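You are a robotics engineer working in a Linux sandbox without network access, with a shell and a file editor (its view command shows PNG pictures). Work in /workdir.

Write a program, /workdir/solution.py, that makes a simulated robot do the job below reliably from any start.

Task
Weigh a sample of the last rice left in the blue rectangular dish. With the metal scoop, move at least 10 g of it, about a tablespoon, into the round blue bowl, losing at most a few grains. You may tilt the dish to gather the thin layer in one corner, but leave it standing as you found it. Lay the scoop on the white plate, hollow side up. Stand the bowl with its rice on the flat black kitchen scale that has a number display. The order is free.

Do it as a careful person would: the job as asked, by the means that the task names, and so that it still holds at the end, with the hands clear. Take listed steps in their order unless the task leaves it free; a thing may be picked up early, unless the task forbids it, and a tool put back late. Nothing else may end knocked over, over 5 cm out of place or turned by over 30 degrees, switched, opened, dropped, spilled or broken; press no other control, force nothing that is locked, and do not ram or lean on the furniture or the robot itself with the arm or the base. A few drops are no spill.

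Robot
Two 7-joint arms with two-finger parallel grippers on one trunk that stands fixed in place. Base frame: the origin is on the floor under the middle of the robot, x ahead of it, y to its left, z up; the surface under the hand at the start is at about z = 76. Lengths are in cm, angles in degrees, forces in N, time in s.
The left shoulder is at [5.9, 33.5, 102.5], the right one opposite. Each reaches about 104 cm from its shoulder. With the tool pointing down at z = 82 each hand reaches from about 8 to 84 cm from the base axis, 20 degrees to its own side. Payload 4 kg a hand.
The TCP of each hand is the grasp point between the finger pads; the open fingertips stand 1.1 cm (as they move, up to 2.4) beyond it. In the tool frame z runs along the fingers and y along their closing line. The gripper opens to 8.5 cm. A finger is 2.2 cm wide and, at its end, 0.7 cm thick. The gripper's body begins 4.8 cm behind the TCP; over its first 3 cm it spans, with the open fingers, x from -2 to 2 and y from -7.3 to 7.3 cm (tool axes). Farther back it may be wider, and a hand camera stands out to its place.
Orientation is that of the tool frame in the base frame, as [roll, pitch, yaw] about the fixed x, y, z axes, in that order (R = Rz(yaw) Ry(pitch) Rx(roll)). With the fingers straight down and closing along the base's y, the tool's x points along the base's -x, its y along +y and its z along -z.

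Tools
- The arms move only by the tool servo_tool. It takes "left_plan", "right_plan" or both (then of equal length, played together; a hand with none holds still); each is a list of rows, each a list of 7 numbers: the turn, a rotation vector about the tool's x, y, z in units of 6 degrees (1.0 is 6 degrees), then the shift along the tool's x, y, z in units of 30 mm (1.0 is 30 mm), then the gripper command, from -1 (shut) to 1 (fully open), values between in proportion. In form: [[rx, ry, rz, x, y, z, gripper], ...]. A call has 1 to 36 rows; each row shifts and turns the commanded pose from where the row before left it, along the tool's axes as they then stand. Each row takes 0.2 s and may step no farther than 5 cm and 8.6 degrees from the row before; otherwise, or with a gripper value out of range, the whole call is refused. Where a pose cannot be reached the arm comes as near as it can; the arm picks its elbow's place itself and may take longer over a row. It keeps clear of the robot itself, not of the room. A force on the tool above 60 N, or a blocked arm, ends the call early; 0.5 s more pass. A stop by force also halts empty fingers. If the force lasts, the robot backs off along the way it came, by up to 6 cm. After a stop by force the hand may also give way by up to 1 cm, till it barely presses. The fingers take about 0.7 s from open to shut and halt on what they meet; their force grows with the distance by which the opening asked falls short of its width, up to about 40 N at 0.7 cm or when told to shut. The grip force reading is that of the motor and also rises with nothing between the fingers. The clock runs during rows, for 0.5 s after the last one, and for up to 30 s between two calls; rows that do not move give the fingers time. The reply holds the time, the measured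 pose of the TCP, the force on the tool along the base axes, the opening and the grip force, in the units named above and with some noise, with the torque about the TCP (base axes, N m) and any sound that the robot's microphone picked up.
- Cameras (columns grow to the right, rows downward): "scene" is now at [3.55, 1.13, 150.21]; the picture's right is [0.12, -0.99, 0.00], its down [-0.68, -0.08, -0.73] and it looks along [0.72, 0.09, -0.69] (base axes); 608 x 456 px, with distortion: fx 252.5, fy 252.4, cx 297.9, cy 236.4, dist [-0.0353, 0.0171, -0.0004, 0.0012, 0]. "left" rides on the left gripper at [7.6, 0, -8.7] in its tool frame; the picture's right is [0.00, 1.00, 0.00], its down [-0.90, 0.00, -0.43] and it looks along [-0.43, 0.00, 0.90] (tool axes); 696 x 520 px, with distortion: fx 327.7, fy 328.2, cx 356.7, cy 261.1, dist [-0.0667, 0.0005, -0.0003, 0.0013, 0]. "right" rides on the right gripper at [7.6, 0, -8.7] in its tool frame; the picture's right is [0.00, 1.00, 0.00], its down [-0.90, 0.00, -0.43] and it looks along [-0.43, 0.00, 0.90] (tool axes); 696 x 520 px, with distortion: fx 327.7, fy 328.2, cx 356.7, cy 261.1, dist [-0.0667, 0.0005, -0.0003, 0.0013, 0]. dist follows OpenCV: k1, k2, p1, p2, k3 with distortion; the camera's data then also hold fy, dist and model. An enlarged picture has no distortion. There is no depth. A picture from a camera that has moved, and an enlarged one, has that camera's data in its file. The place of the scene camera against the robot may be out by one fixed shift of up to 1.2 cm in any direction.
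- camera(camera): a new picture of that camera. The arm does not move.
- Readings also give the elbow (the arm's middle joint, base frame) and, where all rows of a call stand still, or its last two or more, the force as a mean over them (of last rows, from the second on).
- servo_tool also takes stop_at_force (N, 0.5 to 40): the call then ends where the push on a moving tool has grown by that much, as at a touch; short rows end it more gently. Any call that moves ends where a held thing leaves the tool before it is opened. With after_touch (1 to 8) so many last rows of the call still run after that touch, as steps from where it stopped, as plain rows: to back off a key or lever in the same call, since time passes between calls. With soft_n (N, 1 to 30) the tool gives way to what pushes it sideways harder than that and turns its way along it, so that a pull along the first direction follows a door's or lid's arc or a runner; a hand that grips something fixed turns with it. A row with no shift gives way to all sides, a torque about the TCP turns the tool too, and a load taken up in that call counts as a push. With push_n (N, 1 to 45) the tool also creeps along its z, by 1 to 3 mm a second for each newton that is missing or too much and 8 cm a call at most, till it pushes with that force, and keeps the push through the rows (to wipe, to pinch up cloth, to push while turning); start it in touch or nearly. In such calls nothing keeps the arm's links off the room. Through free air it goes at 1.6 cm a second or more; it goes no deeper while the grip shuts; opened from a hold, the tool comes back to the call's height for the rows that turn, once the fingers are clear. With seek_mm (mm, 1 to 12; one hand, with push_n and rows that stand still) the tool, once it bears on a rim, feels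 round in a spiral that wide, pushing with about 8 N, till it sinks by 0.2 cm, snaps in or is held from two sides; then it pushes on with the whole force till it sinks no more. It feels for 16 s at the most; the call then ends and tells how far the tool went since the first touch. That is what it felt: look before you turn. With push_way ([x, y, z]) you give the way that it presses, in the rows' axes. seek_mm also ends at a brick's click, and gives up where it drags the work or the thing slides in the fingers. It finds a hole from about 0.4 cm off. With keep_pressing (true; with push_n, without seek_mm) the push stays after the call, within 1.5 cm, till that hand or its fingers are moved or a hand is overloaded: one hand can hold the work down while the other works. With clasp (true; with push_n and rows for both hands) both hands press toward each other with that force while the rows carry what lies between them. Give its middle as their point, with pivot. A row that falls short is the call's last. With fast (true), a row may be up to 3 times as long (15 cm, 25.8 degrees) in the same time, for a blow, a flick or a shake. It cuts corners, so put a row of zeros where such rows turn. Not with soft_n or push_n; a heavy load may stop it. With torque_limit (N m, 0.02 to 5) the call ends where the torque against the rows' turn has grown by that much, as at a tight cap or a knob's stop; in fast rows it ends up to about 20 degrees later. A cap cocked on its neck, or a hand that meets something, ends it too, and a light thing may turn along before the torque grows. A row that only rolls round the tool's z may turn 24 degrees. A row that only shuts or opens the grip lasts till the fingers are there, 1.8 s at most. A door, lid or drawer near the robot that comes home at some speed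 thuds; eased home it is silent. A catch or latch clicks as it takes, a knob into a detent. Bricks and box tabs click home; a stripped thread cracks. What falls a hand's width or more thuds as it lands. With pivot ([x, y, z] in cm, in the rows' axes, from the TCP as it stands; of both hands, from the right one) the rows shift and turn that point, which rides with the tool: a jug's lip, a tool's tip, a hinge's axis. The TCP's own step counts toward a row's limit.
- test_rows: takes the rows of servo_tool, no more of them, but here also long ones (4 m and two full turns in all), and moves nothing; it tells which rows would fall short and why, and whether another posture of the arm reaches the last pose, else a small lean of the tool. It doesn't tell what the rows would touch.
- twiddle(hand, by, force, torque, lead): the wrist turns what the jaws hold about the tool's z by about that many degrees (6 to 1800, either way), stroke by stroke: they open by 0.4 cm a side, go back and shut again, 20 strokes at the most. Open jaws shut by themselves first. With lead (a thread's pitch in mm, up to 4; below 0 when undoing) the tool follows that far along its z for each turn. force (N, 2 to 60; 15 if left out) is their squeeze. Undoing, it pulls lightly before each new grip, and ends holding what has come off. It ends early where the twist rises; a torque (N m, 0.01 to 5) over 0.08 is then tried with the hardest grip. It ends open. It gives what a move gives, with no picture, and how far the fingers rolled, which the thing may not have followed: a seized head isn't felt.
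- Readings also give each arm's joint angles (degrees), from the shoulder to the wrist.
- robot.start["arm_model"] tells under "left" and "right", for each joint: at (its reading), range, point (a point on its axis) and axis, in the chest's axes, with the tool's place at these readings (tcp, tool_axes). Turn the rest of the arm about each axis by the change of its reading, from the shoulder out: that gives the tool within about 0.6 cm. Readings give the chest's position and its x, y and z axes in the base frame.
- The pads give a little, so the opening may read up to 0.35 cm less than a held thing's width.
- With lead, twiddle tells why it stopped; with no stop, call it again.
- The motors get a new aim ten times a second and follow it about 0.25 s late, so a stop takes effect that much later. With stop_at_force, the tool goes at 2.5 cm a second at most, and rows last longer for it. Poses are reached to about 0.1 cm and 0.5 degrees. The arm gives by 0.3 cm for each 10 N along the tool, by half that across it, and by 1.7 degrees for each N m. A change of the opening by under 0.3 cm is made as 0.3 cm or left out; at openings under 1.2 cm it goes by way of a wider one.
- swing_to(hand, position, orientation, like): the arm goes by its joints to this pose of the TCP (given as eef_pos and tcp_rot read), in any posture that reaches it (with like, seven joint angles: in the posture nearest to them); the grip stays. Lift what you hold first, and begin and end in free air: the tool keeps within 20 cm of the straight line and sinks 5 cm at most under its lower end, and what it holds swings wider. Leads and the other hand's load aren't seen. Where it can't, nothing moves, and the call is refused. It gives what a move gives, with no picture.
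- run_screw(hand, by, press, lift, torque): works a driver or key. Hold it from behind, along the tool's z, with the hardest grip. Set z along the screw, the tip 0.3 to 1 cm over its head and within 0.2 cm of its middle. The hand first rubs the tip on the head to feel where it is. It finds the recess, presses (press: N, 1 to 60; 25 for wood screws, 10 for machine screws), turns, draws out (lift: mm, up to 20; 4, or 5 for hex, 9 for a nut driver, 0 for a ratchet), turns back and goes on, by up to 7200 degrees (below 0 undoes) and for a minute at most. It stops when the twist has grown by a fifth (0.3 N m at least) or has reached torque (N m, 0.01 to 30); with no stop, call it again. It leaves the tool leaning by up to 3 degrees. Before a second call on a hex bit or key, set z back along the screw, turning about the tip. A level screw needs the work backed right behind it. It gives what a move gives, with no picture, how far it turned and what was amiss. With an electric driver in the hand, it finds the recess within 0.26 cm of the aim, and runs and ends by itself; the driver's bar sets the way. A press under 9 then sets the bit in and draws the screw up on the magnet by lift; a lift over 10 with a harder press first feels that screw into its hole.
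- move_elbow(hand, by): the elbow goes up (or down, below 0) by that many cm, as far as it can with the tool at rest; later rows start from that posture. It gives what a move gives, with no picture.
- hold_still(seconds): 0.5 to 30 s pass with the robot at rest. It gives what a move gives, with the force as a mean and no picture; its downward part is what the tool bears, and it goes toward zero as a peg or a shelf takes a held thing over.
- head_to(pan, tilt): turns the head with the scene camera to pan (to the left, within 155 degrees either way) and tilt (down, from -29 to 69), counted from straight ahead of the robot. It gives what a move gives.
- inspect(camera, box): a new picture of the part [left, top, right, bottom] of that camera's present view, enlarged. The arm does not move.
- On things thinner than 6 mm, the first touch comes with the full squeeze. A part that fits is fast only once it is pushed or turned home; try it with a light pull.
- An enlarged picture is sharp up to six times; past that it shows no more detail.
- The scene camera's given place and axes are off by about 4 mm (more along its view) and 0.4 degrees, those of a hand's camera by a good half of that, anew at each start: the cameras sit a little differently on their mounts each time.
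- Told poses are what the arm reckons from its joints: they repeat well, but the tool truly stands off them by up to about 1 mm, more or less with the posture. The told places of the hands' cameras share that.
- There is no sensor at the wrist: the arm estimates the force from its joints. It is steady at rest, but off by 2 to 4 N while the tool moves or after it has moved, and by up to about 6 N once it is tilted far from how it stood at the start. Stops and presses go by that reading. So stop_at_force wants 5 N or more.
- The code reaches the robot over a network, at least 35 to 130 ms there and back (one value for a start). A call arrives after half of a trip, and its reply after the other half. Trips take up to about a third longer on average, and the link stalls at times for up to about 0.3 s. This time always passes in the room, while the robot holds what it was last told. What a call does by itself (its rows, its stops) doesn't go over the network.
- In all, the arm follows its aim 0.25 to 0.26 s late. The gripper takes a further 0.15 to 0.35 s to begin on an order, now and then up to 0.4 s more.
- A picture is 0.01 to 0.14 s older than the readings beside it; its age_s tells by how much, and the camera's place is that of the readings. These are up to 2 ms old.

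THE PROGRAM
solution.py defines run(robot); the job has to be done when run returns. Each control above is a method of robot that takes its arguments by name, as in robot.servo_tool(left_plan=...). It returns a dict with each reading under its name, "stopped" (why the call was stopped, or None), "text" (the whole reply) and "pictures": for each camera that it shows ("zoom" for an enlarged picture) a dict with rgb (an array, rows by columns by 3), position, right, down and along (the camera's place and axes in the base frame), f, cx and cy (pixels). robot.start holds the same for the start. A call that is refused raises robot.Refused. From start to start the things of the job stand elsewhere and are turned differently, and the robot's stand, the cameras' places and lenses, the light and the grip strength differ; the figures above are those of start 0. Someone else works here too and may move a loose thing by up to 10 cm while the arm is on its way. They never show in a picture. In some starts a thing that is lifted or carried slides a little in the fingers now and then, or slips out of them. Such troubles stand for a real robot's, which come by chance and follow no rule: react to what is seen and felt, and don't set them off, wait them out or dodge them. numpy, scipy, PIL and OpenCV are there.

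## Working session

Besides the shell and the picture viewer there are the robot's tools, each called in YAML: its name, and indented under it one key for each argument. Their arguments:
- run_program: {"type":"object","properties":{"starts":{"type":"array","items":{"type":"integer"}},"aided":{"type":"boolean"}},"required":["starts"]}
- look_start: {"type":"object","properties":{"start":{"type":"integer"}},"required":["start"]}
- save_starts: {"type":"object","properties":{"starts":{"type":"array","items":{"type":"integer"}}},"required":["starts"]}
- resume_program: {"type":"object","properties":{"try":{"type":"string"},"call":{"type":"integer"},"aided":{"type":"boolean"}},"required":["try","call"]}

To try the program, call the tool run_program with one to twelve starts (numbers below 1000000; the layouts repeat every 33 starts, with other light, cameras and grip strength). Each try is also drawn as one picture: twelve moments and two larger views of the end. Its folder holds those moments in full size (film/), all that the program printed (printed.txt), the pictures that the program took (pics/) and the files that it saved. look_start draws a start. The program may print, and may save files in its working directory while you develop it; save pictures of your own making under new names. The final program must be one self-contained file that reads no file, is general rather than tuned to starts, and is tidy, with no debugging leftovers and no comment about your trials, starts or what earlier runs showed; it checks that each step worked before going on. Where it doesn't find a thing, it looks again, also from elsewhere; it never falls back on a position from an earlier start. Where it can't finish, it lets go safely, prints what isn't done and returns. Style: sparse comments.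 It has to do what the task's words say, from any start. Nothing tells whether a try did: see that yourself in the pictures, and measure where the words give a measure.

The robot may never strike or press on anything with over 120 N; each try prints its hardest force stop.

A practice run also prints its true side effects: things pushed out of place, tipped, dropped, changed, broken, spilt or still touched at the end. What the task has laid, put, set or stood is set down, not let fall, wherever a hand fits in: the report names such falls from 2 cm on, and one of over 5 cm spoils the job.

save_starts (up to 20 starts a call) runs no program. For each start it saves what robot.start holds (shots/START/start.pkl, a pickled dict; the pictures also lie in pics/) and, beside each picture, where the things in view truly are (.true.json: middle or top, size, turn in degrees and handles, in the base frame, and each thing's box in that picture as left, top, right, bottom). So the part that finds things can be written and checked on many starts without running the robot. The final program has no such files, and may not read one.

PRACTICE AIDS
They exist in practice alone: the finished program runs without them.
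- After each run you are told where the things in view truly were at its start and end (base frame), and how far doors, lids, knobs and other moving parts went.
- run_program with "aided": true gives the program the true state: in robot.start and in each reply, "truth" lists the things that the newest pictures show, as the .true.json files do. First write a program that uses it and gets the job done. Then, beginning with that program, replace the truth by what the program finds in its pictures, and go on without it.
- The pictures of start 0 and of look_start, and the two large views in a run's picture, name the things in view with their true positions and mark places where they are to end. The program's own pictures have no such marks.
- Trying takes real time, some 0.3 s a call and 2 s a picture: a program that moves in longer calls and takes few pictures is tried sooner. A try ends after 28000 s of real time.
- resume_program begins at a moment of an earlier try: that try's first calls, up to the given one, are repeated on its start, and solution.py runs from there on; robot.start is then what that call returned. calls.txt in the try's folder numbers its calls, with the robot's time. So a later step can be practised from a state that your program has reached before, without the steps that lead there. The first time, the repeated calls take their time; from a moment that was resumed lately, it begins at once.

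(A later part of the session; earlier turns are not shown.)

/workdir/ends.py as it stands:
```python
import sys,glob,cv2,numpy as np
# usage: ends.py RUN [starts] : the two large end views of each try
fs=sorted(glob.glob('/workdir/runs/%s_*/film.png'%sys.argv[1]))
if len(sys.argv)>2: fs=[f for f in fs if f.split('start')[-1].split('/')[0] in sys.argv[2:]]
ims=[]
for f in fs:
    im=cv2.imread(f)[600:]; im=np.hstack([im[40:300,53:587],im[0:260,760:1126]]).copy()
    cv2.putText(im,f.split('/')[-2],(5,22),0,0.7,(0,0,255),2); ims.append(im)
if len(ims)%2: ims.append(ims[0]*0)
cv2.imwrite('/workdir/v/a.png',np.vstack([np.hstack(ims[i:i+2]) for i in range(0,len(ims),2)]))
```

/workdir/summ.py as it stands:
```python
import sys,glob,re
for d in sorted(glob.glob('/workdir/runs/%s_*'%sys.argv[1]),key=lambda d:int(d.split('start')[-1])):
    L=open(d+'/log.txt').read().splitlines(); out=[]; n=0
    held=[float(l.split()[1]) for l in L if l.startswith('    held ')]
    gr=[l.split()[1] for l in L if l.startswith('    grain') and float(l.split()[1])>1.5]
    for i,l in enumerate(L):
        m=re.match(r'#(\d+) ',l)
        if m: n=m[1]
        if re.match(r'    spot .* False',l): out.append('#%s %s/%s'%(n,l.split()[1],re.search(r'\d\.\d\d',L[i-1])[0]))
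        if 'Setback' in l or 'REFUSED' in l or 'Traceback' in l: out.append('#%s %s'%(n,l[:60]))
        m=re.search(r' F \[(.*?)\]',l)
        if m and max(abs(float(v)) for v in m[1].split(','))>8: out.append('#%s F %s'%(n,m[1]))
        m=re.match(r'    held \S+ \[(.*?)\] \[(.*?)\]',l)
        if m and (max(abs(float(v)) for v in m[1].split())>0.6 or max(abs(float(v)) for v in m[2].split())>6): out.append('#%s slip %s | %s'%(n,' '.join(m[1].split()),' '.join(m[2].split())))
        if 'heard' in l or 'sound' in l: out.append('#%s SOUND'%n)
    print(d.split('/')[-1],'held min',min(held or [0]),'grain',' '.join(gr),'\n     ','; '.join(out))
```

run_program:
  starts: [200,201,202,203,204,205,206,207,208,209,210,211]
  aided: true

```text
start 200: the program ran to its end; ended at 196 s after 104 calls; force stops 0; side effects: none; picture: runs/024_start200/film.png
truly, at the start (base frame, cm): flour scoop middle [63.1, 33.6, 78.1], turned -69.0 degrees; oven dish middle [59.0, 7.0, 79.0], turned 90.0 degrees; cereal bowl middle [55.1, -21.6, 79.4], turned 167.0 degrees; side plate middle [63.2, 58.3, 77.0], turned 86.0 degrees; kitchen scale pan top [66.6, -41.0, 77.8], turned -90.0 degrees; sandwich press switch middle [70.7, -18.0, 78.8], turned to -7.0 degrees (shut -7.0, open 7.0); kitchen scale middle [64.8, -41.0, 76.9], turned -90.0 degrees; kitchen scale tare button middle [56.2, -46.5, 77.9], slid to -0.0 (shut 0.0, open 0.2); slow cooker heat dial middle [76.1, 41.0, 81.2], turned to 210.0 degrees (shut 210.0, open 0.0); sandwich press plate middle [82.1, -7.0, 85.3], turned to -0.0 degrees (shut 0.0, open 100.0); sandwich press middle [84.4, -7.0, 79.4], turned -90.0 degrees
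truly, at the end (base frame, cm): flour scoop middle [60.9, 59.1, 78.9], turned -179.0 degrees; oven dish middle [59.0, 6.9, 79.0], turned 90.0 degrees; cereal bowl middle [66.6, -41.0, 81.2], turned 166.0 degrees; side plate middle [63.2, 58.3, 77.0], turned 86.0 degrees; kitchen scale pan top [66.6, -41.0, 77.8], turned -90.0 degrees; kitchen scale tare button middle [56.2, -46.5, 77.9], slid to -0.0 (shut 0.0, open 0.2); kitchen scale middle [64.8, -41.0, 76.9], turned -90.0 degrees; rice tub middle [84.8, -41.0, 82.0], turned -90.0 degrees; induction plate heat dial middle [66.6, 81.1, 79.7], turned to 210.0 degrees (shut 210.0, open 0.0); slow cooker heat dial middle [76.1, 41.0, 81.2], turned to 210.0 degrees (shut 210.0, open 0.0); sandwich press switch middle [70.7, -18.0, 78.8], turned to -7.0 degrees (shut -7.0, open 7.0)
truly, parts that move: sandwich press switch turns from -7 (shut) to 7 (open) degrees: -7 at the start, -7 to -7 on the way, -7 at the end; kitchen scale tare button slides from 0 (shut) to 2 (open) mm: -0 at the start, -0 to -0 on the way, -0 at the end; slow cooker heat dial turns from 210 (shut) to 0 (open) degrees: 210 at the start, 210 to 210 on the way, 210 at the end; sandwich press plate turns from 0 (shut) to 100 (open) degrees: -0 at the start, -0 to -0 on the way, -0 at the end; induction plate heat dial turns from 210 (shut) to 0 (open) degrees: 210 at the start, 210 to 210 on the way, 210 at the end

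start 201: the program ran to its end; ended at 156 s after 80 calls; force stops 0; side effects: none; picture: runs/024_start201/film.png
truly, at the start (base frame, cm): flour scoop middle [60.0, 22.0, 78.1], turned -180.0 degrees; oven dish middle [59.0, 2.0, 79.0], turned 90.0 degrees; cereal bowl middle [60.0, -23.0, 79.4], turned -87.0 degrees; side plate middle [58.9, 45.7, 77.0], turned -168.0 degrees; kitchen scale pan top [66.6, -46.0, 77.8], turned -90.0 degrees; sandwich press switch middle [70.7, -23.0, 78.8], turned to -7.0 degrees (shut -7.0, open 7.0); kitchen scale middle [64.8, -46.0, 76.9], turned -90.0 degrees; slow cooker heat dial middle [76.1, 36.0, 81.2], turned to 210.0 degrees (shut 210.0, open 0.0); kitchen scale tare button middle [56.2, -51.5, 77.9], slid to -0.0 (shut 0.0, open 0.2); sandwich press plate middle [82.1, -12.0, 85.3], turned to -0.0 degrees (shut 0.0, open 100.0); slow cooker lid middle [89.1, 36.0, 96.5], turned -90.0 degrees; sandwich press middle [84.4, -12.0, 79.4], turned -90.0 degrees
truly, at the end (base frame, cm): flour scoop middle [56.8, 47.6, 78.9], turned 150.0 degrees; oven dish middle [59.0, 2.0, 79.0], turned 90.0 degrees; cereal bowl middle [66.7, -46.0, 81.2], turned -87.0 degrees; side plate middle [58.9, 45.7, 77.0], turned -168.0 degrees; kitchen scale pan top [66.6, -46.0, 77.8], turned -90.0 degrees; kitchen scale tare button middle [56.2, -51.5, 77.9], slid to -0.0 (shut 0.0, open 0.2); kitchen scale middle [64.8, -46.0, 76.9], turned -90.0 degrees; rice tub middle [84.8, -46.0, 82.0], turned -90.0 degrees; induction plate heat dial middle [66.6, 76.1, 79.7], turned to 210.0 degrees (shut 210.0, open 0.0); slow cooker heat dial middle [76.1, 36.0, 81.2], turned to 210.0 degrees (shut 210.0, open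 0.0); sandwich press switch middle [70.7, -23.0, 78.8], turned to -7.0 degrees (shut -7.0, open 7.0); slow cooker lid middle [89.1, 36.0, 96.5], turned -90.0 degrees
truly, parts that move: sandwich press switch turns from -7 (shut) to 7 (open) degrees: -7 at the start, -7 to -7 on the way, -7 at the end; slow cooker heat dial turns from 210 (shut) to 0 (open) degrees: 210 at the start, 210 to 210 on the way, 210 at the end; kitchen scale tare button slides from 0 (shut) to 2 (open) mm: -0 at the start, -0 to -0 on the way, -0 at the end; sandwich press plate turns from 0 (shut) to 100 (open) degrees: -0 at the start, -0 to -0 on the way, -0 at the end; induction plate heat dial turns from 210 (shut) to 0 (open) degrees: 210 at the start, 210 to 210 on the way, 210 at the end

start 202: the program ran to its end; ended at 164 s after 80 calls; force stops 0; side effects: none; picture: runs/024_start202/film.png
truly, at the start (base frame, cm): flour scoop middle [70.0, 17.0, 78.1], turned -180.0 degrees; oven dish middle [67.1, -4.4, 79.0], turned 82.0 degrees; cereal bowl middle [66.0, -31.7, 79.4], turned 9.0 degrees; side plate middle [74.1, 37.8, 77.0], turned 92.0 degrees; sandwich press switch middle [80.7, -28.0, 78.8], turned to -7.0 degrees (shut -7.0, open 7.0); induction plate heat dial middle [76.6, 71.1, 79.7], turned to 210.0 degrees (shut 210.0, open 0.0); kitchen scale tare button middle [66.2, -56.5, 77.9], slid to -0.0 (shut 0.0, open 0.2); kitchen scale middle [74.8, -51.0, 76.9], turned -90.0 degrees
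truly, at the end (base frame, cm): flour scoop middle [71.6, 39.3, 78.9], turned 161.0 degrees; oven dish middle [67.1, -4.4, 79.0], turned 82.0 degrees; cereal bowl middle [76.7, -51.3, 81.2], turned 16.0 degrees; side plate middle [74.1, 37.8, 77.0], turned 92.0 degrees; kitchen scale pan top [76.6, -51.0, 77.8], turned -90.0 degrees; kitchen scale tare button middle [66.3, -56.5, 77.9], slid to -0.0 (shut 0.0, open 0.2); kitchen scale middle [74.8, -51.0, 76.9], turned -90.0 degrees; slow cooker heat dial middle [86.1, 31.0, 81.2], turned to 210.0 degrees (shut 210.0, open 0.0)
truly, parts that move: sandwich press switch turns from -7 (shut) to 7 (open) degrees: -7 at the start, -7 to -7 on the way, -7 at the end; induction plate heat dial turns from 210 (shut) to 0 (open) degrees: 210 at the start, 210 to 210 on the way, 210 at the end; kitchen scale tare button slides from 0 (shut) to 2 (open) mm: -0 at the start, -0 to -0 on the way, -0 at the end; slow cooker heat dial turns from 210 (shut) to 0 (open) degrees: 210 at the start, 210 to 210 on the way, 210 at the end; sandwich press plate turns from 0 (shut) to 100 (open) degrees: -0 at the start, -0 to -0 on the way, -0 at the end

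start 203: the program ran to its end; ended at 160 s after 86 calls; force stops 0; side effects: none; picture: runs/024_start203/film.png
truly, at the start (base frame, cm): flour scoop middle [63.8, 29.3, 78.1], turned 25.0 degrees; oven dish middle [59.0, 7.0, 79.0], turned 90.0 degrees; cereal bowl middle [61.8, -22.2, 79.4], turned -176.0 degrees; side plate middle [60.2, 56.0, 77.0], turned 50.0 degrees; kitchen scale pan top [66.6, -41.0, 77.8], turned -90.0 degrees; slow cooker heat dial middle [76.1, 41.0, 81.2], turned to 210.0 degrees (shut 210.0, open 0.0); slow cooker lid middle [89.1, 41.0, 96.5], turned -90.0 degrees; kitchen scale tare button middle [56.2, -46.5, 77.9], slid to -0.0 (shut 0.0, open 0.2)
truly, at the end (base frame, cm): flour scoop middle [57.7, 57.2, 78.9], turned 170.0 degrees; oven dish middle [59.0, 7.0, 79.0], turned 90.0 degrees; cereal bowl middle [67.0, -41.1, 81.2], turned -173.0 degrees; side plate middle [60.2, 56.0, 77.0], turned 50.0 degrees; kitchen scale pan top [66.6, -41.0, 77.8], turned -90.0 degrees; kitchen scale tare button middle [56.2, -46.5, 77.9], slid to -0.0 (shut 0.0, open 0.2); kitchen scale middle [64.8, -41.0, 76.9], turned -90.0 degrees; rice tub middle [84.8, -41.0, 82.0], turned -90.0 degrees; induction plate heat dial middle [66.7, 81.0, 79.7], turned to 210.0 degrees (shut 210.0, open 0.0); slow cooker heat dial middle [76.1, 41.0, 81.2], turned to 210.0 degrees (shut 210.0, open 0.0); sandwich press switch middle [70.7, -18.0, 78.8], turned to -7.0 degrees (shut -7.0, open 7.0)
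truly, parts that move: slow cooker heat dial turns from 210 (shut) to 0 (open) degrees: 210 at the start, 210 to 210 on the way, 210 at the end; kitchen scale tare button slides from 0 (shut) to 2 (open) mm: -0 at the start, -0 to -0 on the way, -0 at the end; sandwich press plate turns from 0 (shut) to 100 (open) degrees: -0 at the start, -0 to -0 on the way, -0 at the end; sandwich press switch turns from -7 (shut) to 7 (open) degrees: -7 at the start, -7 to -7 on the way, -7 at the end; induction plate heat dial turns from 210 (shut) to 0 (open) degrees: 210 at the start, 210 to 210 on the way, 210 at the end

start 204: the program ran to its end; ended at 154 s after 86 calls; force stops 0; side effects: none; picture: runs/024_start204/film.png
truly, at the start (base frame, cm): flour scoop middle [60.0, 27.0, 78.1], turned -180.0 degrees; oven dish middle [59.0, 7.0, 79.0], turned 90.0 degrees; cereal bowl middle [60.9, -23.0, 79.4], turned 84.0 degrees; side plate middle [64.5, 45.2, 77.0], turned -5.0 degrees; slow cooker heat dial middle [76.1, 41.0, 81.2], turned to 210.0 degrees (shut 210.0, open 0.0); sandwich press switch middle [70.7, -18.0, 78.8], turned to -7.0 degrees (shut -7.0, open 7.0); kitchen scale tare button middle [56.2, -46.5, 77.9], slid to -0.0 (shut 0.0, open 0.2); kitchen scale middle [64.8, -41.0, 76.9], turned -90.0 degrees; slow cooker lid middle [89.1, 41.0, 96.5], turned -90.0 degrees
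truly, at the end (base frame, cm): flour scoop middle [62.2, 46.9, 78.9], turned 159.0 degrees; oven dish middle [59.0, 7.0, 79.0], turned 90.0 degrees; cereal bowl middle [66.5, -40.9, 81.2], turned 85.0 degrees; side plate middle [64.5, 45.3, 77.0], turned -6.0 degrees; kitchen scale pan top [66.6, -41.0, 77.8], turned -90.0 degrees; kitchen scale tare button middle [56.2, -46.5, 77.9], slid to -0.0 (shut 0.0, open 0.2); kitchen scale middle [64.8, -41.0, 76.9], turned -90.0 degrees; slow cooker heat dial middle [76.1, 41.0, 81.2], turned to 210.0 degrees (shut 210.0, open 0.0); rice tub middle [84.8, -41.0, 82.0], turned -90.0 degrees; slow cooker lid middle [89.1, 41.0, 96.5], turned -90.0 degrees; sandwich press switch middle [70.7, -18.0, 78.8], turned to -7.0 degrees (shut -7.0, open 7.0)
truly, parts that move: slow cooker heat dial turns from 210 (shut) to 0 (open) degrees: 210 at the start, 210 to 210 on the way, 210 at the end; sandwich press switch turns from -7 (shut) to 7 (open) degrees: -7 at the start, -7 to -7 on the way, -7 at the end; kitchen scale tare button slides from 0 (shut) to 2 (open) mm: -0 at the start, -0 to -0 on the way, -0 at the end; sandwich press plate turns from 0 (shut) to 100 (open) degrees: -0 at the start, -0 to -0 on the way, -0 at the end; induction plate heat dial turns from 210 (shut) to 0 (open) degrees: 210 at the start, 210 to 210 on the way, 210 at the end
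Setback: a move was stopped (stopped in row 4 (left hand): the held thing left the tool; the commanded pose is now the measured one).

start 205: the program ran to its end; ended at 157 s after 86 calls; force stops 0; side effects: none; picture: runs/024_start205/film.png
truly, at the start (base frame, cm): flour scoop middle [60.0, 22.0, 78.1], turned -180.0 degrees; oven dish middle [59.0, 2.0, 79.0], turned 90.0 degrees; cereal bowl middle [53.1, -20.6, 79.4], turned 180.0 degrees; side plate middle [58.9, 53.0, 77.0], turned 168.0 degrees; kitchen scale pan top [66.6, -46.0, 77.8], turned -90.0 degrees; sandwich press switch middle [70.7, -23.0, 78.8], turned to -7.0 degrees (shut -7.0, open 7.0); kitchen scale tare button middle [56.2, -51.5, 77.9], slid to -0.0 (shut 0.0, open 0.2); kitchen scale middle [64.8, -46.0, 76.9], turned -90.0 degrees; sandwich press plate middle [82.1, -12.0, 85.3], turned to -0.0 degrees (shut 0.0, open 100.0); slow cooker lid middle [89.1, 36.0, 96.5], turned -90.0 degrees
truly, at the end (base frame, cm): flour scoop middle [57.2, 54.6, 78.9], turned 161.0 degrees; oven dish middle [59.0, 2.0, 79.0], turned 90.0 degrees; cereal bowl middle [66.7, -46.1, 81.2], turned -180.0 degrees; side plate middle [59.0, 52.9, 77.0], turned 169.0 degrees; kitchen scale pan top [66.6, -46.0, 77.8], turned -90.0 degrees; kitchen scale tare button middle [56.2, -51.5, 77.9], slid to -0.0 (shut 0.0, open 0.2); kitchen scale middle [64.8, -46.0, 76.9], turned -90.0 degrees; induction plate heat dial middle [66.6, 76.1, 79.7], turned to 210.0 degrees (shut 210.0, open 0.0); rice tub middle [84.8, -46.0, 82.0], turned -90.0 degrees; sandwich press switch middle [70.7, -23.0, 78.8], turned to -7.0 degrees (shut -7.0, open 7.0)
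truly, parts that move: sandwich press switch turns from -7 (shut) to 7 (open) degrees: -7 at the start, -7 to -7 on the way, -7 at the end; kitchen scale tare button slides from 0 (shut) to 2 (open) mm: -0 at the start, -0 to -0 on the way, -0 at the end; sandwich press plate turns from 0 (shut) to 100 (open) degrees: -0 at the start, -0 to -0 on the way, -0 at the end; slow cooker heat dial turns from 210 (shut) to 0 (open) degrees: 210 at the start, 210 to 210 on the way, 210 at the end; induction plate heat dial turns from 210 (shut) to 0 (open) degrees: 210 at the start, 210 to 210 on the way, 210 at the end
Setback: a move was stopped (stopped in row 5 (left hand): the held thing left the tool; the commanded pose is now the measured one).

start 206: the program ran to its end; ended at 132 s after 73 calls; force stops 0; side effects: none; picture: runs/024_start206/film.png
truly, at the start (base frame, cm): flour scoop middle [60.0, 32.0, 78.1], turned -180.0 degrees; oven dish middle [59.0, 12.0, 79.0], turned 90.0 degrees; cereal bowl middle [54.5, -13.9, 79.4], turned -18.0 degrees; side plate middle [58.4, 57.0, 77.0], turned 57.0 degrees; kitchen scale pan top [66.6, -36.0, 77.8], turned -90.0 degrees; sandwich press switch middle [70.7, -13.0, 78.8], turned to -7.0 degrees (shut -7.0, open 7.0); kitchen scale middle [64.8, -36.0, 76.9], turned -90.0 degrees; kitchen scale tare button middle [56.2, -41.5, 77.9], slid to -0.0 (shut 0.0, open 0.2); sandwich press plate middle [82.1, -2.0, 85.3], turned to -0.0 degrees (shut 0.0, open 100.0); slow cooker heat dial middle [76.1, 46.0, 81.2], turned to 210.0 degrees (shut 210.0, open 0.0); sandwich press middle [84.4, -2.0, 79.4], turned -90.0 degrees; rice tub middle [84.8, -36.0, 82.0], turned -90.0 degrees
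truly, at the end (base frame, cm): flour scoop middle [55.7, 58.3, 78.8], turned 170.0 degrees; oven dish middle [59.0, 12.0, 79.0], turned 90.0 degrees; cereal bowl middle [67.0, -36.1, 81.2], turned -17.0 degrees; side plate middle [58.3, 57.1, 77.0], turned 57.0 degrees; kitchen scale pan top [66.6, -36.0, 77.8], turned -90.0 degrees; kitchen scale tare button middle [56.2, -41.5, 77.9], slid to -0.0 (shut 0.0, open 0.2); kitchen scale middle [64.8, -36.0, 76.9], turned -90.0 degrees; rice tub middle [84.8, -36.0, 82.0], turned -90.0 degrees; slow cooker heat dial middle [76.1, 46.0, 81.2], turned to 210.0 degrees (shut 210.0, open 0.0); induction plate heat dial middle [66.6, 86.1, 79.7], turned to 210.0 degrees (shut 210.0, open 0.0); sandwich press switch middle [70.7, -13.0, 78.8], turned to -7.0 degrees (shut -7.0, open 7.0)
truly, parts that move: sandwich press switch turns from -7 (shut) to 7 (open) degrees: -7 at the start, -7 to -7 on the way, -7 at the end; kitchen scale tare button slides from 0 (shut) to 2 (open) mm: -0 at the start, -0 to -0 on the way, -0 at the end; sandwich press plate turns from 0 (shut) to 100 (open) degrees: -0 at the start, -0 to -0 on the way, -0 at the end; slow cooker heat dial turns from 210 (shut) to 0 (open) degrees: 210 at the start, 210 to 210 on the way, 210 at the end; induction plate heat dial turns from 210 (shut) to 0 (open) degrees: 210 at the start, 210 to 210 on the way, 210 at the end

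start 207: the program ran to its end; ended at 166 s after 86 calls; force stops 0; side effects: none; picture: runs/024_start207/film.png
truly, at the start (base frame, cm): flour scoop middle [55.6, 28.5, 78.1], turned -178.0 degrees; oven dish middle [59.0, 7.0, 79.0], turned 90.0 degrees; cereal bowl middle [55.8, -19.8, 79.4], turned -86.0 degrees; side plate middle [62.0, 49.1, 77.0], turned -142.0 degrees; kitchen scale pan top [66.6, -41.0, 77.8], turned -90.0 degrees; sandwich press switch middle [70.7, -18.0, 78.8], turned to -7.0 degrees (shut -7.0, open 7.0); kitchen scale middle [64.8, -41.0, 76.9], turned -90.0 degrees; kitchen scale tare button middle [56.2, -46.5, 77.9], slid to -0.0 (shut 0.0, open 0.2); sandwich press plate middle [82.1, -7.0, 85.3], turned to -0.0 degrees (shut 0.0, open 100.0); sandwich press middle [84.4, -7.0, 79.4], turned -90.0 degrees
truly, at the end (base frame, cm): flour scoop middle [59.7, 50.6, 78.9], turned 160.0 degrees; oven dish middle [59.0, 7.0, 79.0], turned 90.0 degrees; cereal bowl middle [66.7, -41.1, 81.2], turned -88.0 degrees; side plate middle [62.0, 49.1, 77.0], turned -142.0 degrees; kitchen scale pan top [66.6, -41.0, 77.8], turned -90.0 degrees; kitchen scale tare button middle [56.2, -46.5, 77.9], slid to -0.0 (shut 0.0, open 0.2); kitchen scale middle [64.8, -41.0, 76.9], turned -90.0 degrees; slow cooker heat dial middle [76.1, 41.0, 81.2], turned to 210.0 degrees (shut 210.0, open 0.0); rice tub middle [84.8, -41.0, 82.0], turned -90.0 degrees; induction plate heat dial middle [66.6, 81.1, 79.7], turned to 210.0 degrees (shut 210.0, open 0.0); slow cooker lid middle [89.1, 41.0, 96.5], turned -90.0 degrees; sandwich press switch middle [70.7, -18.0, 78.8], turned to -7.0 degrees (shut -7.0, open 7.0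)
truly, parts that move: sandwich press switch turns from -7 (shut) to 7 (open) degrees: -7 at the start, -7 to -7 on the way, -7 at the end; kitchen scale tare button slides from 0 (shut) to 2 (open) mm: -0 at the start, -0 to -0 on the way, -0 at the end; sandwich press plate turns from 0 (shut) to 100 (open) degrees: -0 at the start, -0 to -0 on the way, -0 at the end; slow cooker heat dial turns from 210 (shut) to 0 (open) degrees: 210 at the start, 210 to 210 on the way, 210 at the end; induction plate heat dial turns from 210 (shut) to 0 (open) degrees: 210 at the start, 210 to 210 on the way, 210 at the end
Setback: a move was stopped (stopped in row 4 (left hand): the held thing left the tool; the commanded pose is now the measured one).

start 208: the program ran to its end; ended at 205 s after 106 calls; force stops 0; side effects: none; picture: runs/024_start208/film.png
truly, at the start (base frame, cm): flour scoop middle [60.0, 27.0, 78.1], turned 180.0 degrees; oven dish middle [59.3, 4.7, 79.0], turned 83.0 degrees; cereal bowl middle [53.6, -18.7, 79.4], turned 90.0 degrees; side plate middle [55.4, 46.8, 77.0], turned -99.0 degrees; kitchen scale pan top [66.6, -41.0, 77.8], turned -90.0 degrees; sandwich press switch middle [70.7, -18.0, 78.8], turned to -7.0 degrees (shut -7.0, open 7.0); kitchen scale middle [64.8, -41.0, 76.9], turned -90.0 degrees; kitchen scale tare button middle [56.2, -46.5, 77.9], slid to -0.0 (shut 0.0, open 0.2); sandwich press plate middle [82.1, -7.0, 85.3], turned to -0.0 degrees (shut 0.0, open 100.0); slow cooker heat dial middle [76.1, 41.0, 81.2], turned to 210.0 degrees (shut 210.0, open 0.0); sandwich press middle [84.4, -7.0, 79.4], turned -90.0 degrees
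truly, at the end (base frame, cm): flour scoop middle [53.2, 49.0, 78.8], turned 148.0 degrees; oven dish middle [59.3, 4.7, 79.0], turned 83.0 degrees; cereal bowl middle [66.9, -41.0, 81.2], turned 90.0 degrees; side plate middle [55.3, 47.0, 77.0], turned -101.0 degrees; kitchen scale pan top [66.6, -41.0, 77.8], turned -90.0 degrees; kitchen scale tare button middle [56.2, -46.5, 77.9], slid to -0.0 (shut 0.0, open 0.2); kitchen scale middle [64.8, -41.0, 76.9], turned -90.0 degrees; rice tub middle [84.8, -41.0, 82.0], turned -90.0 degrees; slow cooker heat dial middle [76.1, 41.0, 81.2], turned to 210.0 degrees (shut 210.0, open 0.0); induction plate heat dial middle [66.7, 81.0, 79.7], turned to 210.0 degrees (shut 210.0, open 0.0); sandwich press switch middle [70.7, -18.0, 78.8], turned to -7.0 degrees (shut -7.0, open 7.0); slow cooker lid middle [89.1, 41.0, 96.5], turned -90.0 degrees
truly, parts that move: sandwich press switch turns from -7 (shut) to 7 (open) degrees: -7 at the start, -7 to -7 on the way, -7 at the end; kitchen scale tare button slides from 0 (shut) to 2 (open) mm: -0 at the start, -0 to -0 on the way, -0 at the end; sandwich press plate turns from 0 (shut) to 100 (open) degrees: -0 at the start, -0 to -0 on the way, -0 at the end; slow cooker heat dial turns from 210 (shut) to 0 (open) degrees: 210 at the start, 210 to 210 on the way, 210 at the end; induction plate heat dial turns from 210 (shut) to 0 (open) degrees: 210 at the start, 210 to 210 on the way, 210 at the end
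Setback: a move was stopped (stopped in row 4 (left hand): the held thing left the tool; the commanded pose is now the measured one).
Setback: a move was stopped (stopped in row 5 (left hand): the held thing left the tool; the commanded pose is now the measured one).

start 209: the program ran to its end; ended at 149 s after 81 calls; force stops 0; side effects: none; picture: runs/024_start209/film.png
truly, at the start (base frame, cm): flour scoop middle [60.0, 27.0, 78.1], turned 180.0 degrees; oven dish middle [59.0, 7.0, 79.0], turned 90.0 degrees; cereal bowl middle [58.4, -18.0, 79.4], turned 122.0 degrees; side plate middle [59.9, 52.6, 77.0], turned -38.0 degrees; kitchen scale pan top [66.6, -41.0, 77.8], turned -90.0 degrees; slow cooker heat dial middle [76.1, 41.0, 81.2], turned to 210.0 degrees (shut 210.0, open 0.0); sandwich press switch middle [70.7, -18.0, 78.8], turned to -7.0 degrees (shut -7.0, open 7.0); sandwich press plate middle [82.1, -7.0, 85.3], turned to -0.0 degrees (shut 0.0, open 100.0); slow cooker lid middle [89.1, 41.0, 96.5], turned -90.0 degrees
truly, at the end (base frame, cm): flour scoop middle [57.8, 54.1, 78.9], turned 160.0 degrees; oven dish middle [59.0, 7.0, 79.0], turned 90.0 degrees; cereal bowl middle [67.1, -41.2, 81.2], turned 120.0 degrees; side plate middle [59.9, 52.6, 77.0], turned -38.0 degrees; kitchen scale pan top [66.6, -41.0, 77.8], turned -90.0 degrees; kitchen scale tare button middle [56.2, -46.5, 77.9], slid to -0.0 (shut 0.0, open 0.2); kitchen scale middle [64.8, -41.0, 76.9], turned -90.0 degrees; rice tub middle [84.8, -41.0, 82.0], turned -90.0 degrees; induction plate heat dial middle [66.7, 81.0, 79.7], turned to 210.0 degrees (shut 210.0, open 0.0); slow cooker heat dial middle [76.1, 41.0,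 81.2], turned to 210.0 degrees (shut 210.0, open 0.0); sandwich press switch middle [70.7, -18.0, 78.8], turned to -7.0 degrees (shut -7.0, open 7.0)
truly, parts that move: slow cooker heat dial turns from 210 (shut) to 0 (open) degrees: 210 at the start, 210 to 210 on the way, 210 at the end; sandwich press switch turns from -7 (shut) to 7 (open) degrees: -7 at the start, -7 to -7 on the way, -7 at the end; sandwich press plate turns from 0 (shut) to 100 (open) degrees: -0 at the start, -0 to -0 on the way, -0 at the end; kitchen scale tare button slides from 0 (shut) to 2 (open) mm: -0 at the start, -0 to -0 on the way, -0 at the end; induction plate heat dial turns from 210 (shut) to 0 (open) degrees: 210 at the start, 210 to 210 on the way, 210 at the end

start 210: the program ran to its end; ended at 119 s after 62 calls; force stops 0; side effects: none; picture: runs/024_start210/film.png
truly, at the start (base frame, cm): flour scoop middle [60.0, 32.0, 78.1], turned 180.0 degrees; oven dish middle [59.0, 12.0, 79.0], turned 90.0 degrees; cereal bowl middle [54.7, -14.5, 79.4], turned -140.0 degrees; side plate middle [57.1, 51.8, 77.0], turned 97.0 degrees; kitchen scale pan top [66.6, -36.0, 77.8], turned -90.0 degrees; sandwich press switch middle [70.7, -13.0, 78.8], turned to -7.0 degrees (shut -7.0, open 7.0); kitchen scale tare button middle [56.2, -41.5, 77.9], slid to -0.0 (shut 0.0, open 0.2); kitchen scale middle [64.8, -36.0, 76.9], turned -90.0 degrees; slow cooker heat dial middle [76.1, 46.0, 81.2], turned to 210.0 degrees (shut 210.0, open 0.0)
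truly, at the end (base frame, cm): flour scoop middle [55.2, 53.2, 79.0], turned 149.0 degrees; oven dish middle [59.0, 12.0, 79.0], turned 90.0 degrees; cereal bowl middle [66.9, -36.1, 81.2], turned -139.0 degrees; side plate middle [57.1, 51.8, 77.0], turned 97.0 degrees; kitchen scale pan top [66.6, -36.0, 77.8], turned -90.0 degrees; kitchen scale tare button middle [56.2, -41.5, 77.9], slid to -0.0 (shut 0.0, open 0.2); kitchen scale middle [64.8, -36.0, 76.9], turned -90.0 degrees; rice tub middle [84.8, -36.0, 82.0], turned -90.0 degrees; slow cooker heat dial middle [76.1, 46.0, 81.2], turned to 210.0 degrees (shut 210.0, open 0.0); slow cooker lid middle [89.1, 46.0, 96.5], turned -90.0 degrees; induction plate heat dial middle [66.7, 86.0, 79.7], turned to 210.0 degrees (shut 210.0, open 0.0); sandwich press switch middle [70.7, -13.0, 78.8], turned to -7.0 degrees (shut -7.0, open 7.0)
truly, parts that move: sandwich press switch turns from -7 (shut) to 7 (open) degrees: -7 at the start, -7 to -7 on the way, -7 at the end; kitchen scale tare button slides from 0 (shut) to 2 (open) mm: -0 at the start, -0 to -0 on the way, -0 at the end; slow cooker heat dial turns from 210 (shut) to 0 (open) degrees: 210 at the start, 210 to 210 on the way, 210 at the end; sandwich press plate turns from 0 (shut) to 100 (open) degrees: -0 at the start, -0 to -0 on the way, -0 at the end; induction plate heat dial turns from 210 (shut) to 0 (open) degrees: 210 at the start, 210 to 210 on the way, 210 at the end

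start 211: the program ran to its end; ended at 153 s after 81 calls; force stops 0; side effects: none; picture: runs/024_start211/film.png
truly, at the start (base frame, cm): flour scoop middle [60.0, 27.0, 78.1], turned -180.0 degrees; oven dish middle [59.0, 7.0, 79.0], turned 90.0 degrees; cereal bowl middle [58.6, -19.6, 79.4], turned 52.0 degrees; side plate middle [60.4, 55.6, 77.0], turned -8.0 degrees; kitchen scale pan top [66.6, -41.0, 77.8], turned -90.0 degrees; sandwich press switch middle [70.7, -18.0, 78.8], turned to -7.0 degrees (shut -7.0, open 7.0); kitchen scale tare button middle [56.2, -46.5, 77.9], slid to -0.0 (shut 0.0, open 0.2); kitchen scale middle [64.8, -41.0, 76.9], turned -90.0 degrees; slow cooker heat dial middle [76.1, 41.0, 81.2], turned to 210.0 degrees (shut 210.0, open 0.0); sandwich press plate middle [82.1, -7.0, 85.3], turned to -0.0 degrees (shut 0.0, open 100.0)
truly, at the end (base frame, cm): flour scoop middle [58.0, 57.1, 78.9], turned 160.0 degrees; oven dish middle [59.0, 7.0, 79.0], turned 90.0 degrees; cereal bowl middle [66.8, -41.1, 81.2], turned 51.0 degrees; side plate middle [60.3, 55.7, 77.0], turned -9.0 degrees; kitchen scale pan top [66.6, -41.0, 77.8], turned -90.0 degrees; kitchen scale tare button middle [56.2, -46.5, 77.9], slid to -0.0 (shut 0.0, open 0.2); kitchen scale middle [64.8, -41.0, 76.9], turned -90.0 degrees; rice tub middle [84.8, -41.0, 82.0], turned -90.0 degrees; induction plate heat dial middle [66.6, 81.1, 79.7], turned to 210.0 degrees (shut 210.0, open 0.0); sandwich press switch middle [70.7, -18.0, 78.8], turned to -7.0 degrees (shut -7.0, open 7.0); slow cooker heat dial middle [76.1, 41.0, 81.2], turned to 210.0 degrees (shut 210.0, open 0.0)
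truly, parts that move: sandwich press switch turns from -7 (shut) to 7 (open) degrees: -7 at the start, -7 to -7 on the way, -7 at the end; kitchen scale tare button slides from 0 (shut) to 2 (open) mm: -0 at the start, -0 to -0 on the way, -0 at the end; slow cooker heat dial turns from 210 (shut) to 0 (open) degrees: 210 at the start, 210 to 210 on the way, 210 at the end; sandwich press plate turns from 0 (shut) to 100 (open) degrees: -0 at the start, -0 to -0 on the way, -0 at the end; induction plate heat dial turns from 210 (shut) to 0 (open) degrees: 210 at the start, 210 to 210 on the way, 210 at the end
```

```bash
cd /workdir && python3 ends.py 024 && python3 summ.py 024 | cut -c1-420
```

```text
024_start200 held min 0.79 grain 7.7 8.3 8.2 8.8 9.6 8.8 9.4 9.9 10.0 9.9 10.2 10.2 56.5 
      #23 slip -0.18 0.01 -0.28 | 6.7 -1.9 -0.7; #45 dish/0.38; #58 dish/0.48; #77 plate/0.30
024_start201 held min 0.81 grain 1.6 6.4 6.6 7.2 7.8 5.0 5.2 55.3 
      #63 bowl/0.59; #68 bowl/0.58
024_start202 held min 0.64 grain 7.7 6.5 4.9 5.5 10.2 10.0 10.3 6.7 8.0 50.3 
      #12 slip -0.94 -0. 0.15 | -11.9 14.6 0.8; #18 slip 0.39 -0.19 -0.57 | 7.6 -2.2 6.7; #21 dish/0.52; #27 slip 0.09 0.16 0.02 | -13.2 -3.2 -0.1; #53 slip 0.2 0.01 -0.3 | 6.3 -0.7 -0.1; #63 bowl/0.59; #68 bowl/0.57
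024_start203 held min 0.76 grain 6.3 6.3 6.8 7.0 4.3 3.8 48.8 
      
024_start204 held min 0.8 grain 9.0 8.9 8.5 8.1 54.6 
      #41 dish/0.47; #48 Setback: a move was stopped (stopped in row 4 (left hand): t
024_start205 held min 0.84 grain 10.2 10.3 10.2 10.6 54.4 
      #41 dish/0.41; #48 Setback: a move was stopped (stopped in row 5 (left hand): t
024_start206 held min 0.77 grain 8.3 8.6 3.3 7.8 7.0 47.3 
      #41 slip 0.13 0.04 -0.67 | 1.4 4.3 -0.1
024_start207 held min 0.82 grain 8.3 7.8 8.9 7.4 52.8 
      #21 Setback: a move was stopped (stopped in row 4 (left hand): t
024_start208 held min 0.84 grain 8.5 8.2 8.3 8.5 44.0 
      #9 slip 0.98 0.01 -0.23 | 4.3 1.5 0.9; #10 Setback: a move was stopped (stopped in row 4 (left hand): t; #26 Setback: a move was stopped (stopped in row 5 (left hand): t; #38 slip 0.02 -0.06 0.04 | 7. 0.6 0.8; #54 dish/0.45; #58 dish/0.44; #74 dish/0.41
024_start209 held min 0.76 grain 6.6 6.7 7.1 6.5 3.8 5.1 8.0 8.1 56.6 
      
024_start210 held min 0.75 grain 9.2 9.0 7.9 8.1 47.3 
      
024_start211 held min 0.84 grain 6.4 6.3 7.5 7.7 2.1 3.2 6.6 7.0 51.9 
      #9 slip 0.89 0.23 -0.27 | 3.8 1.2 0.1
```

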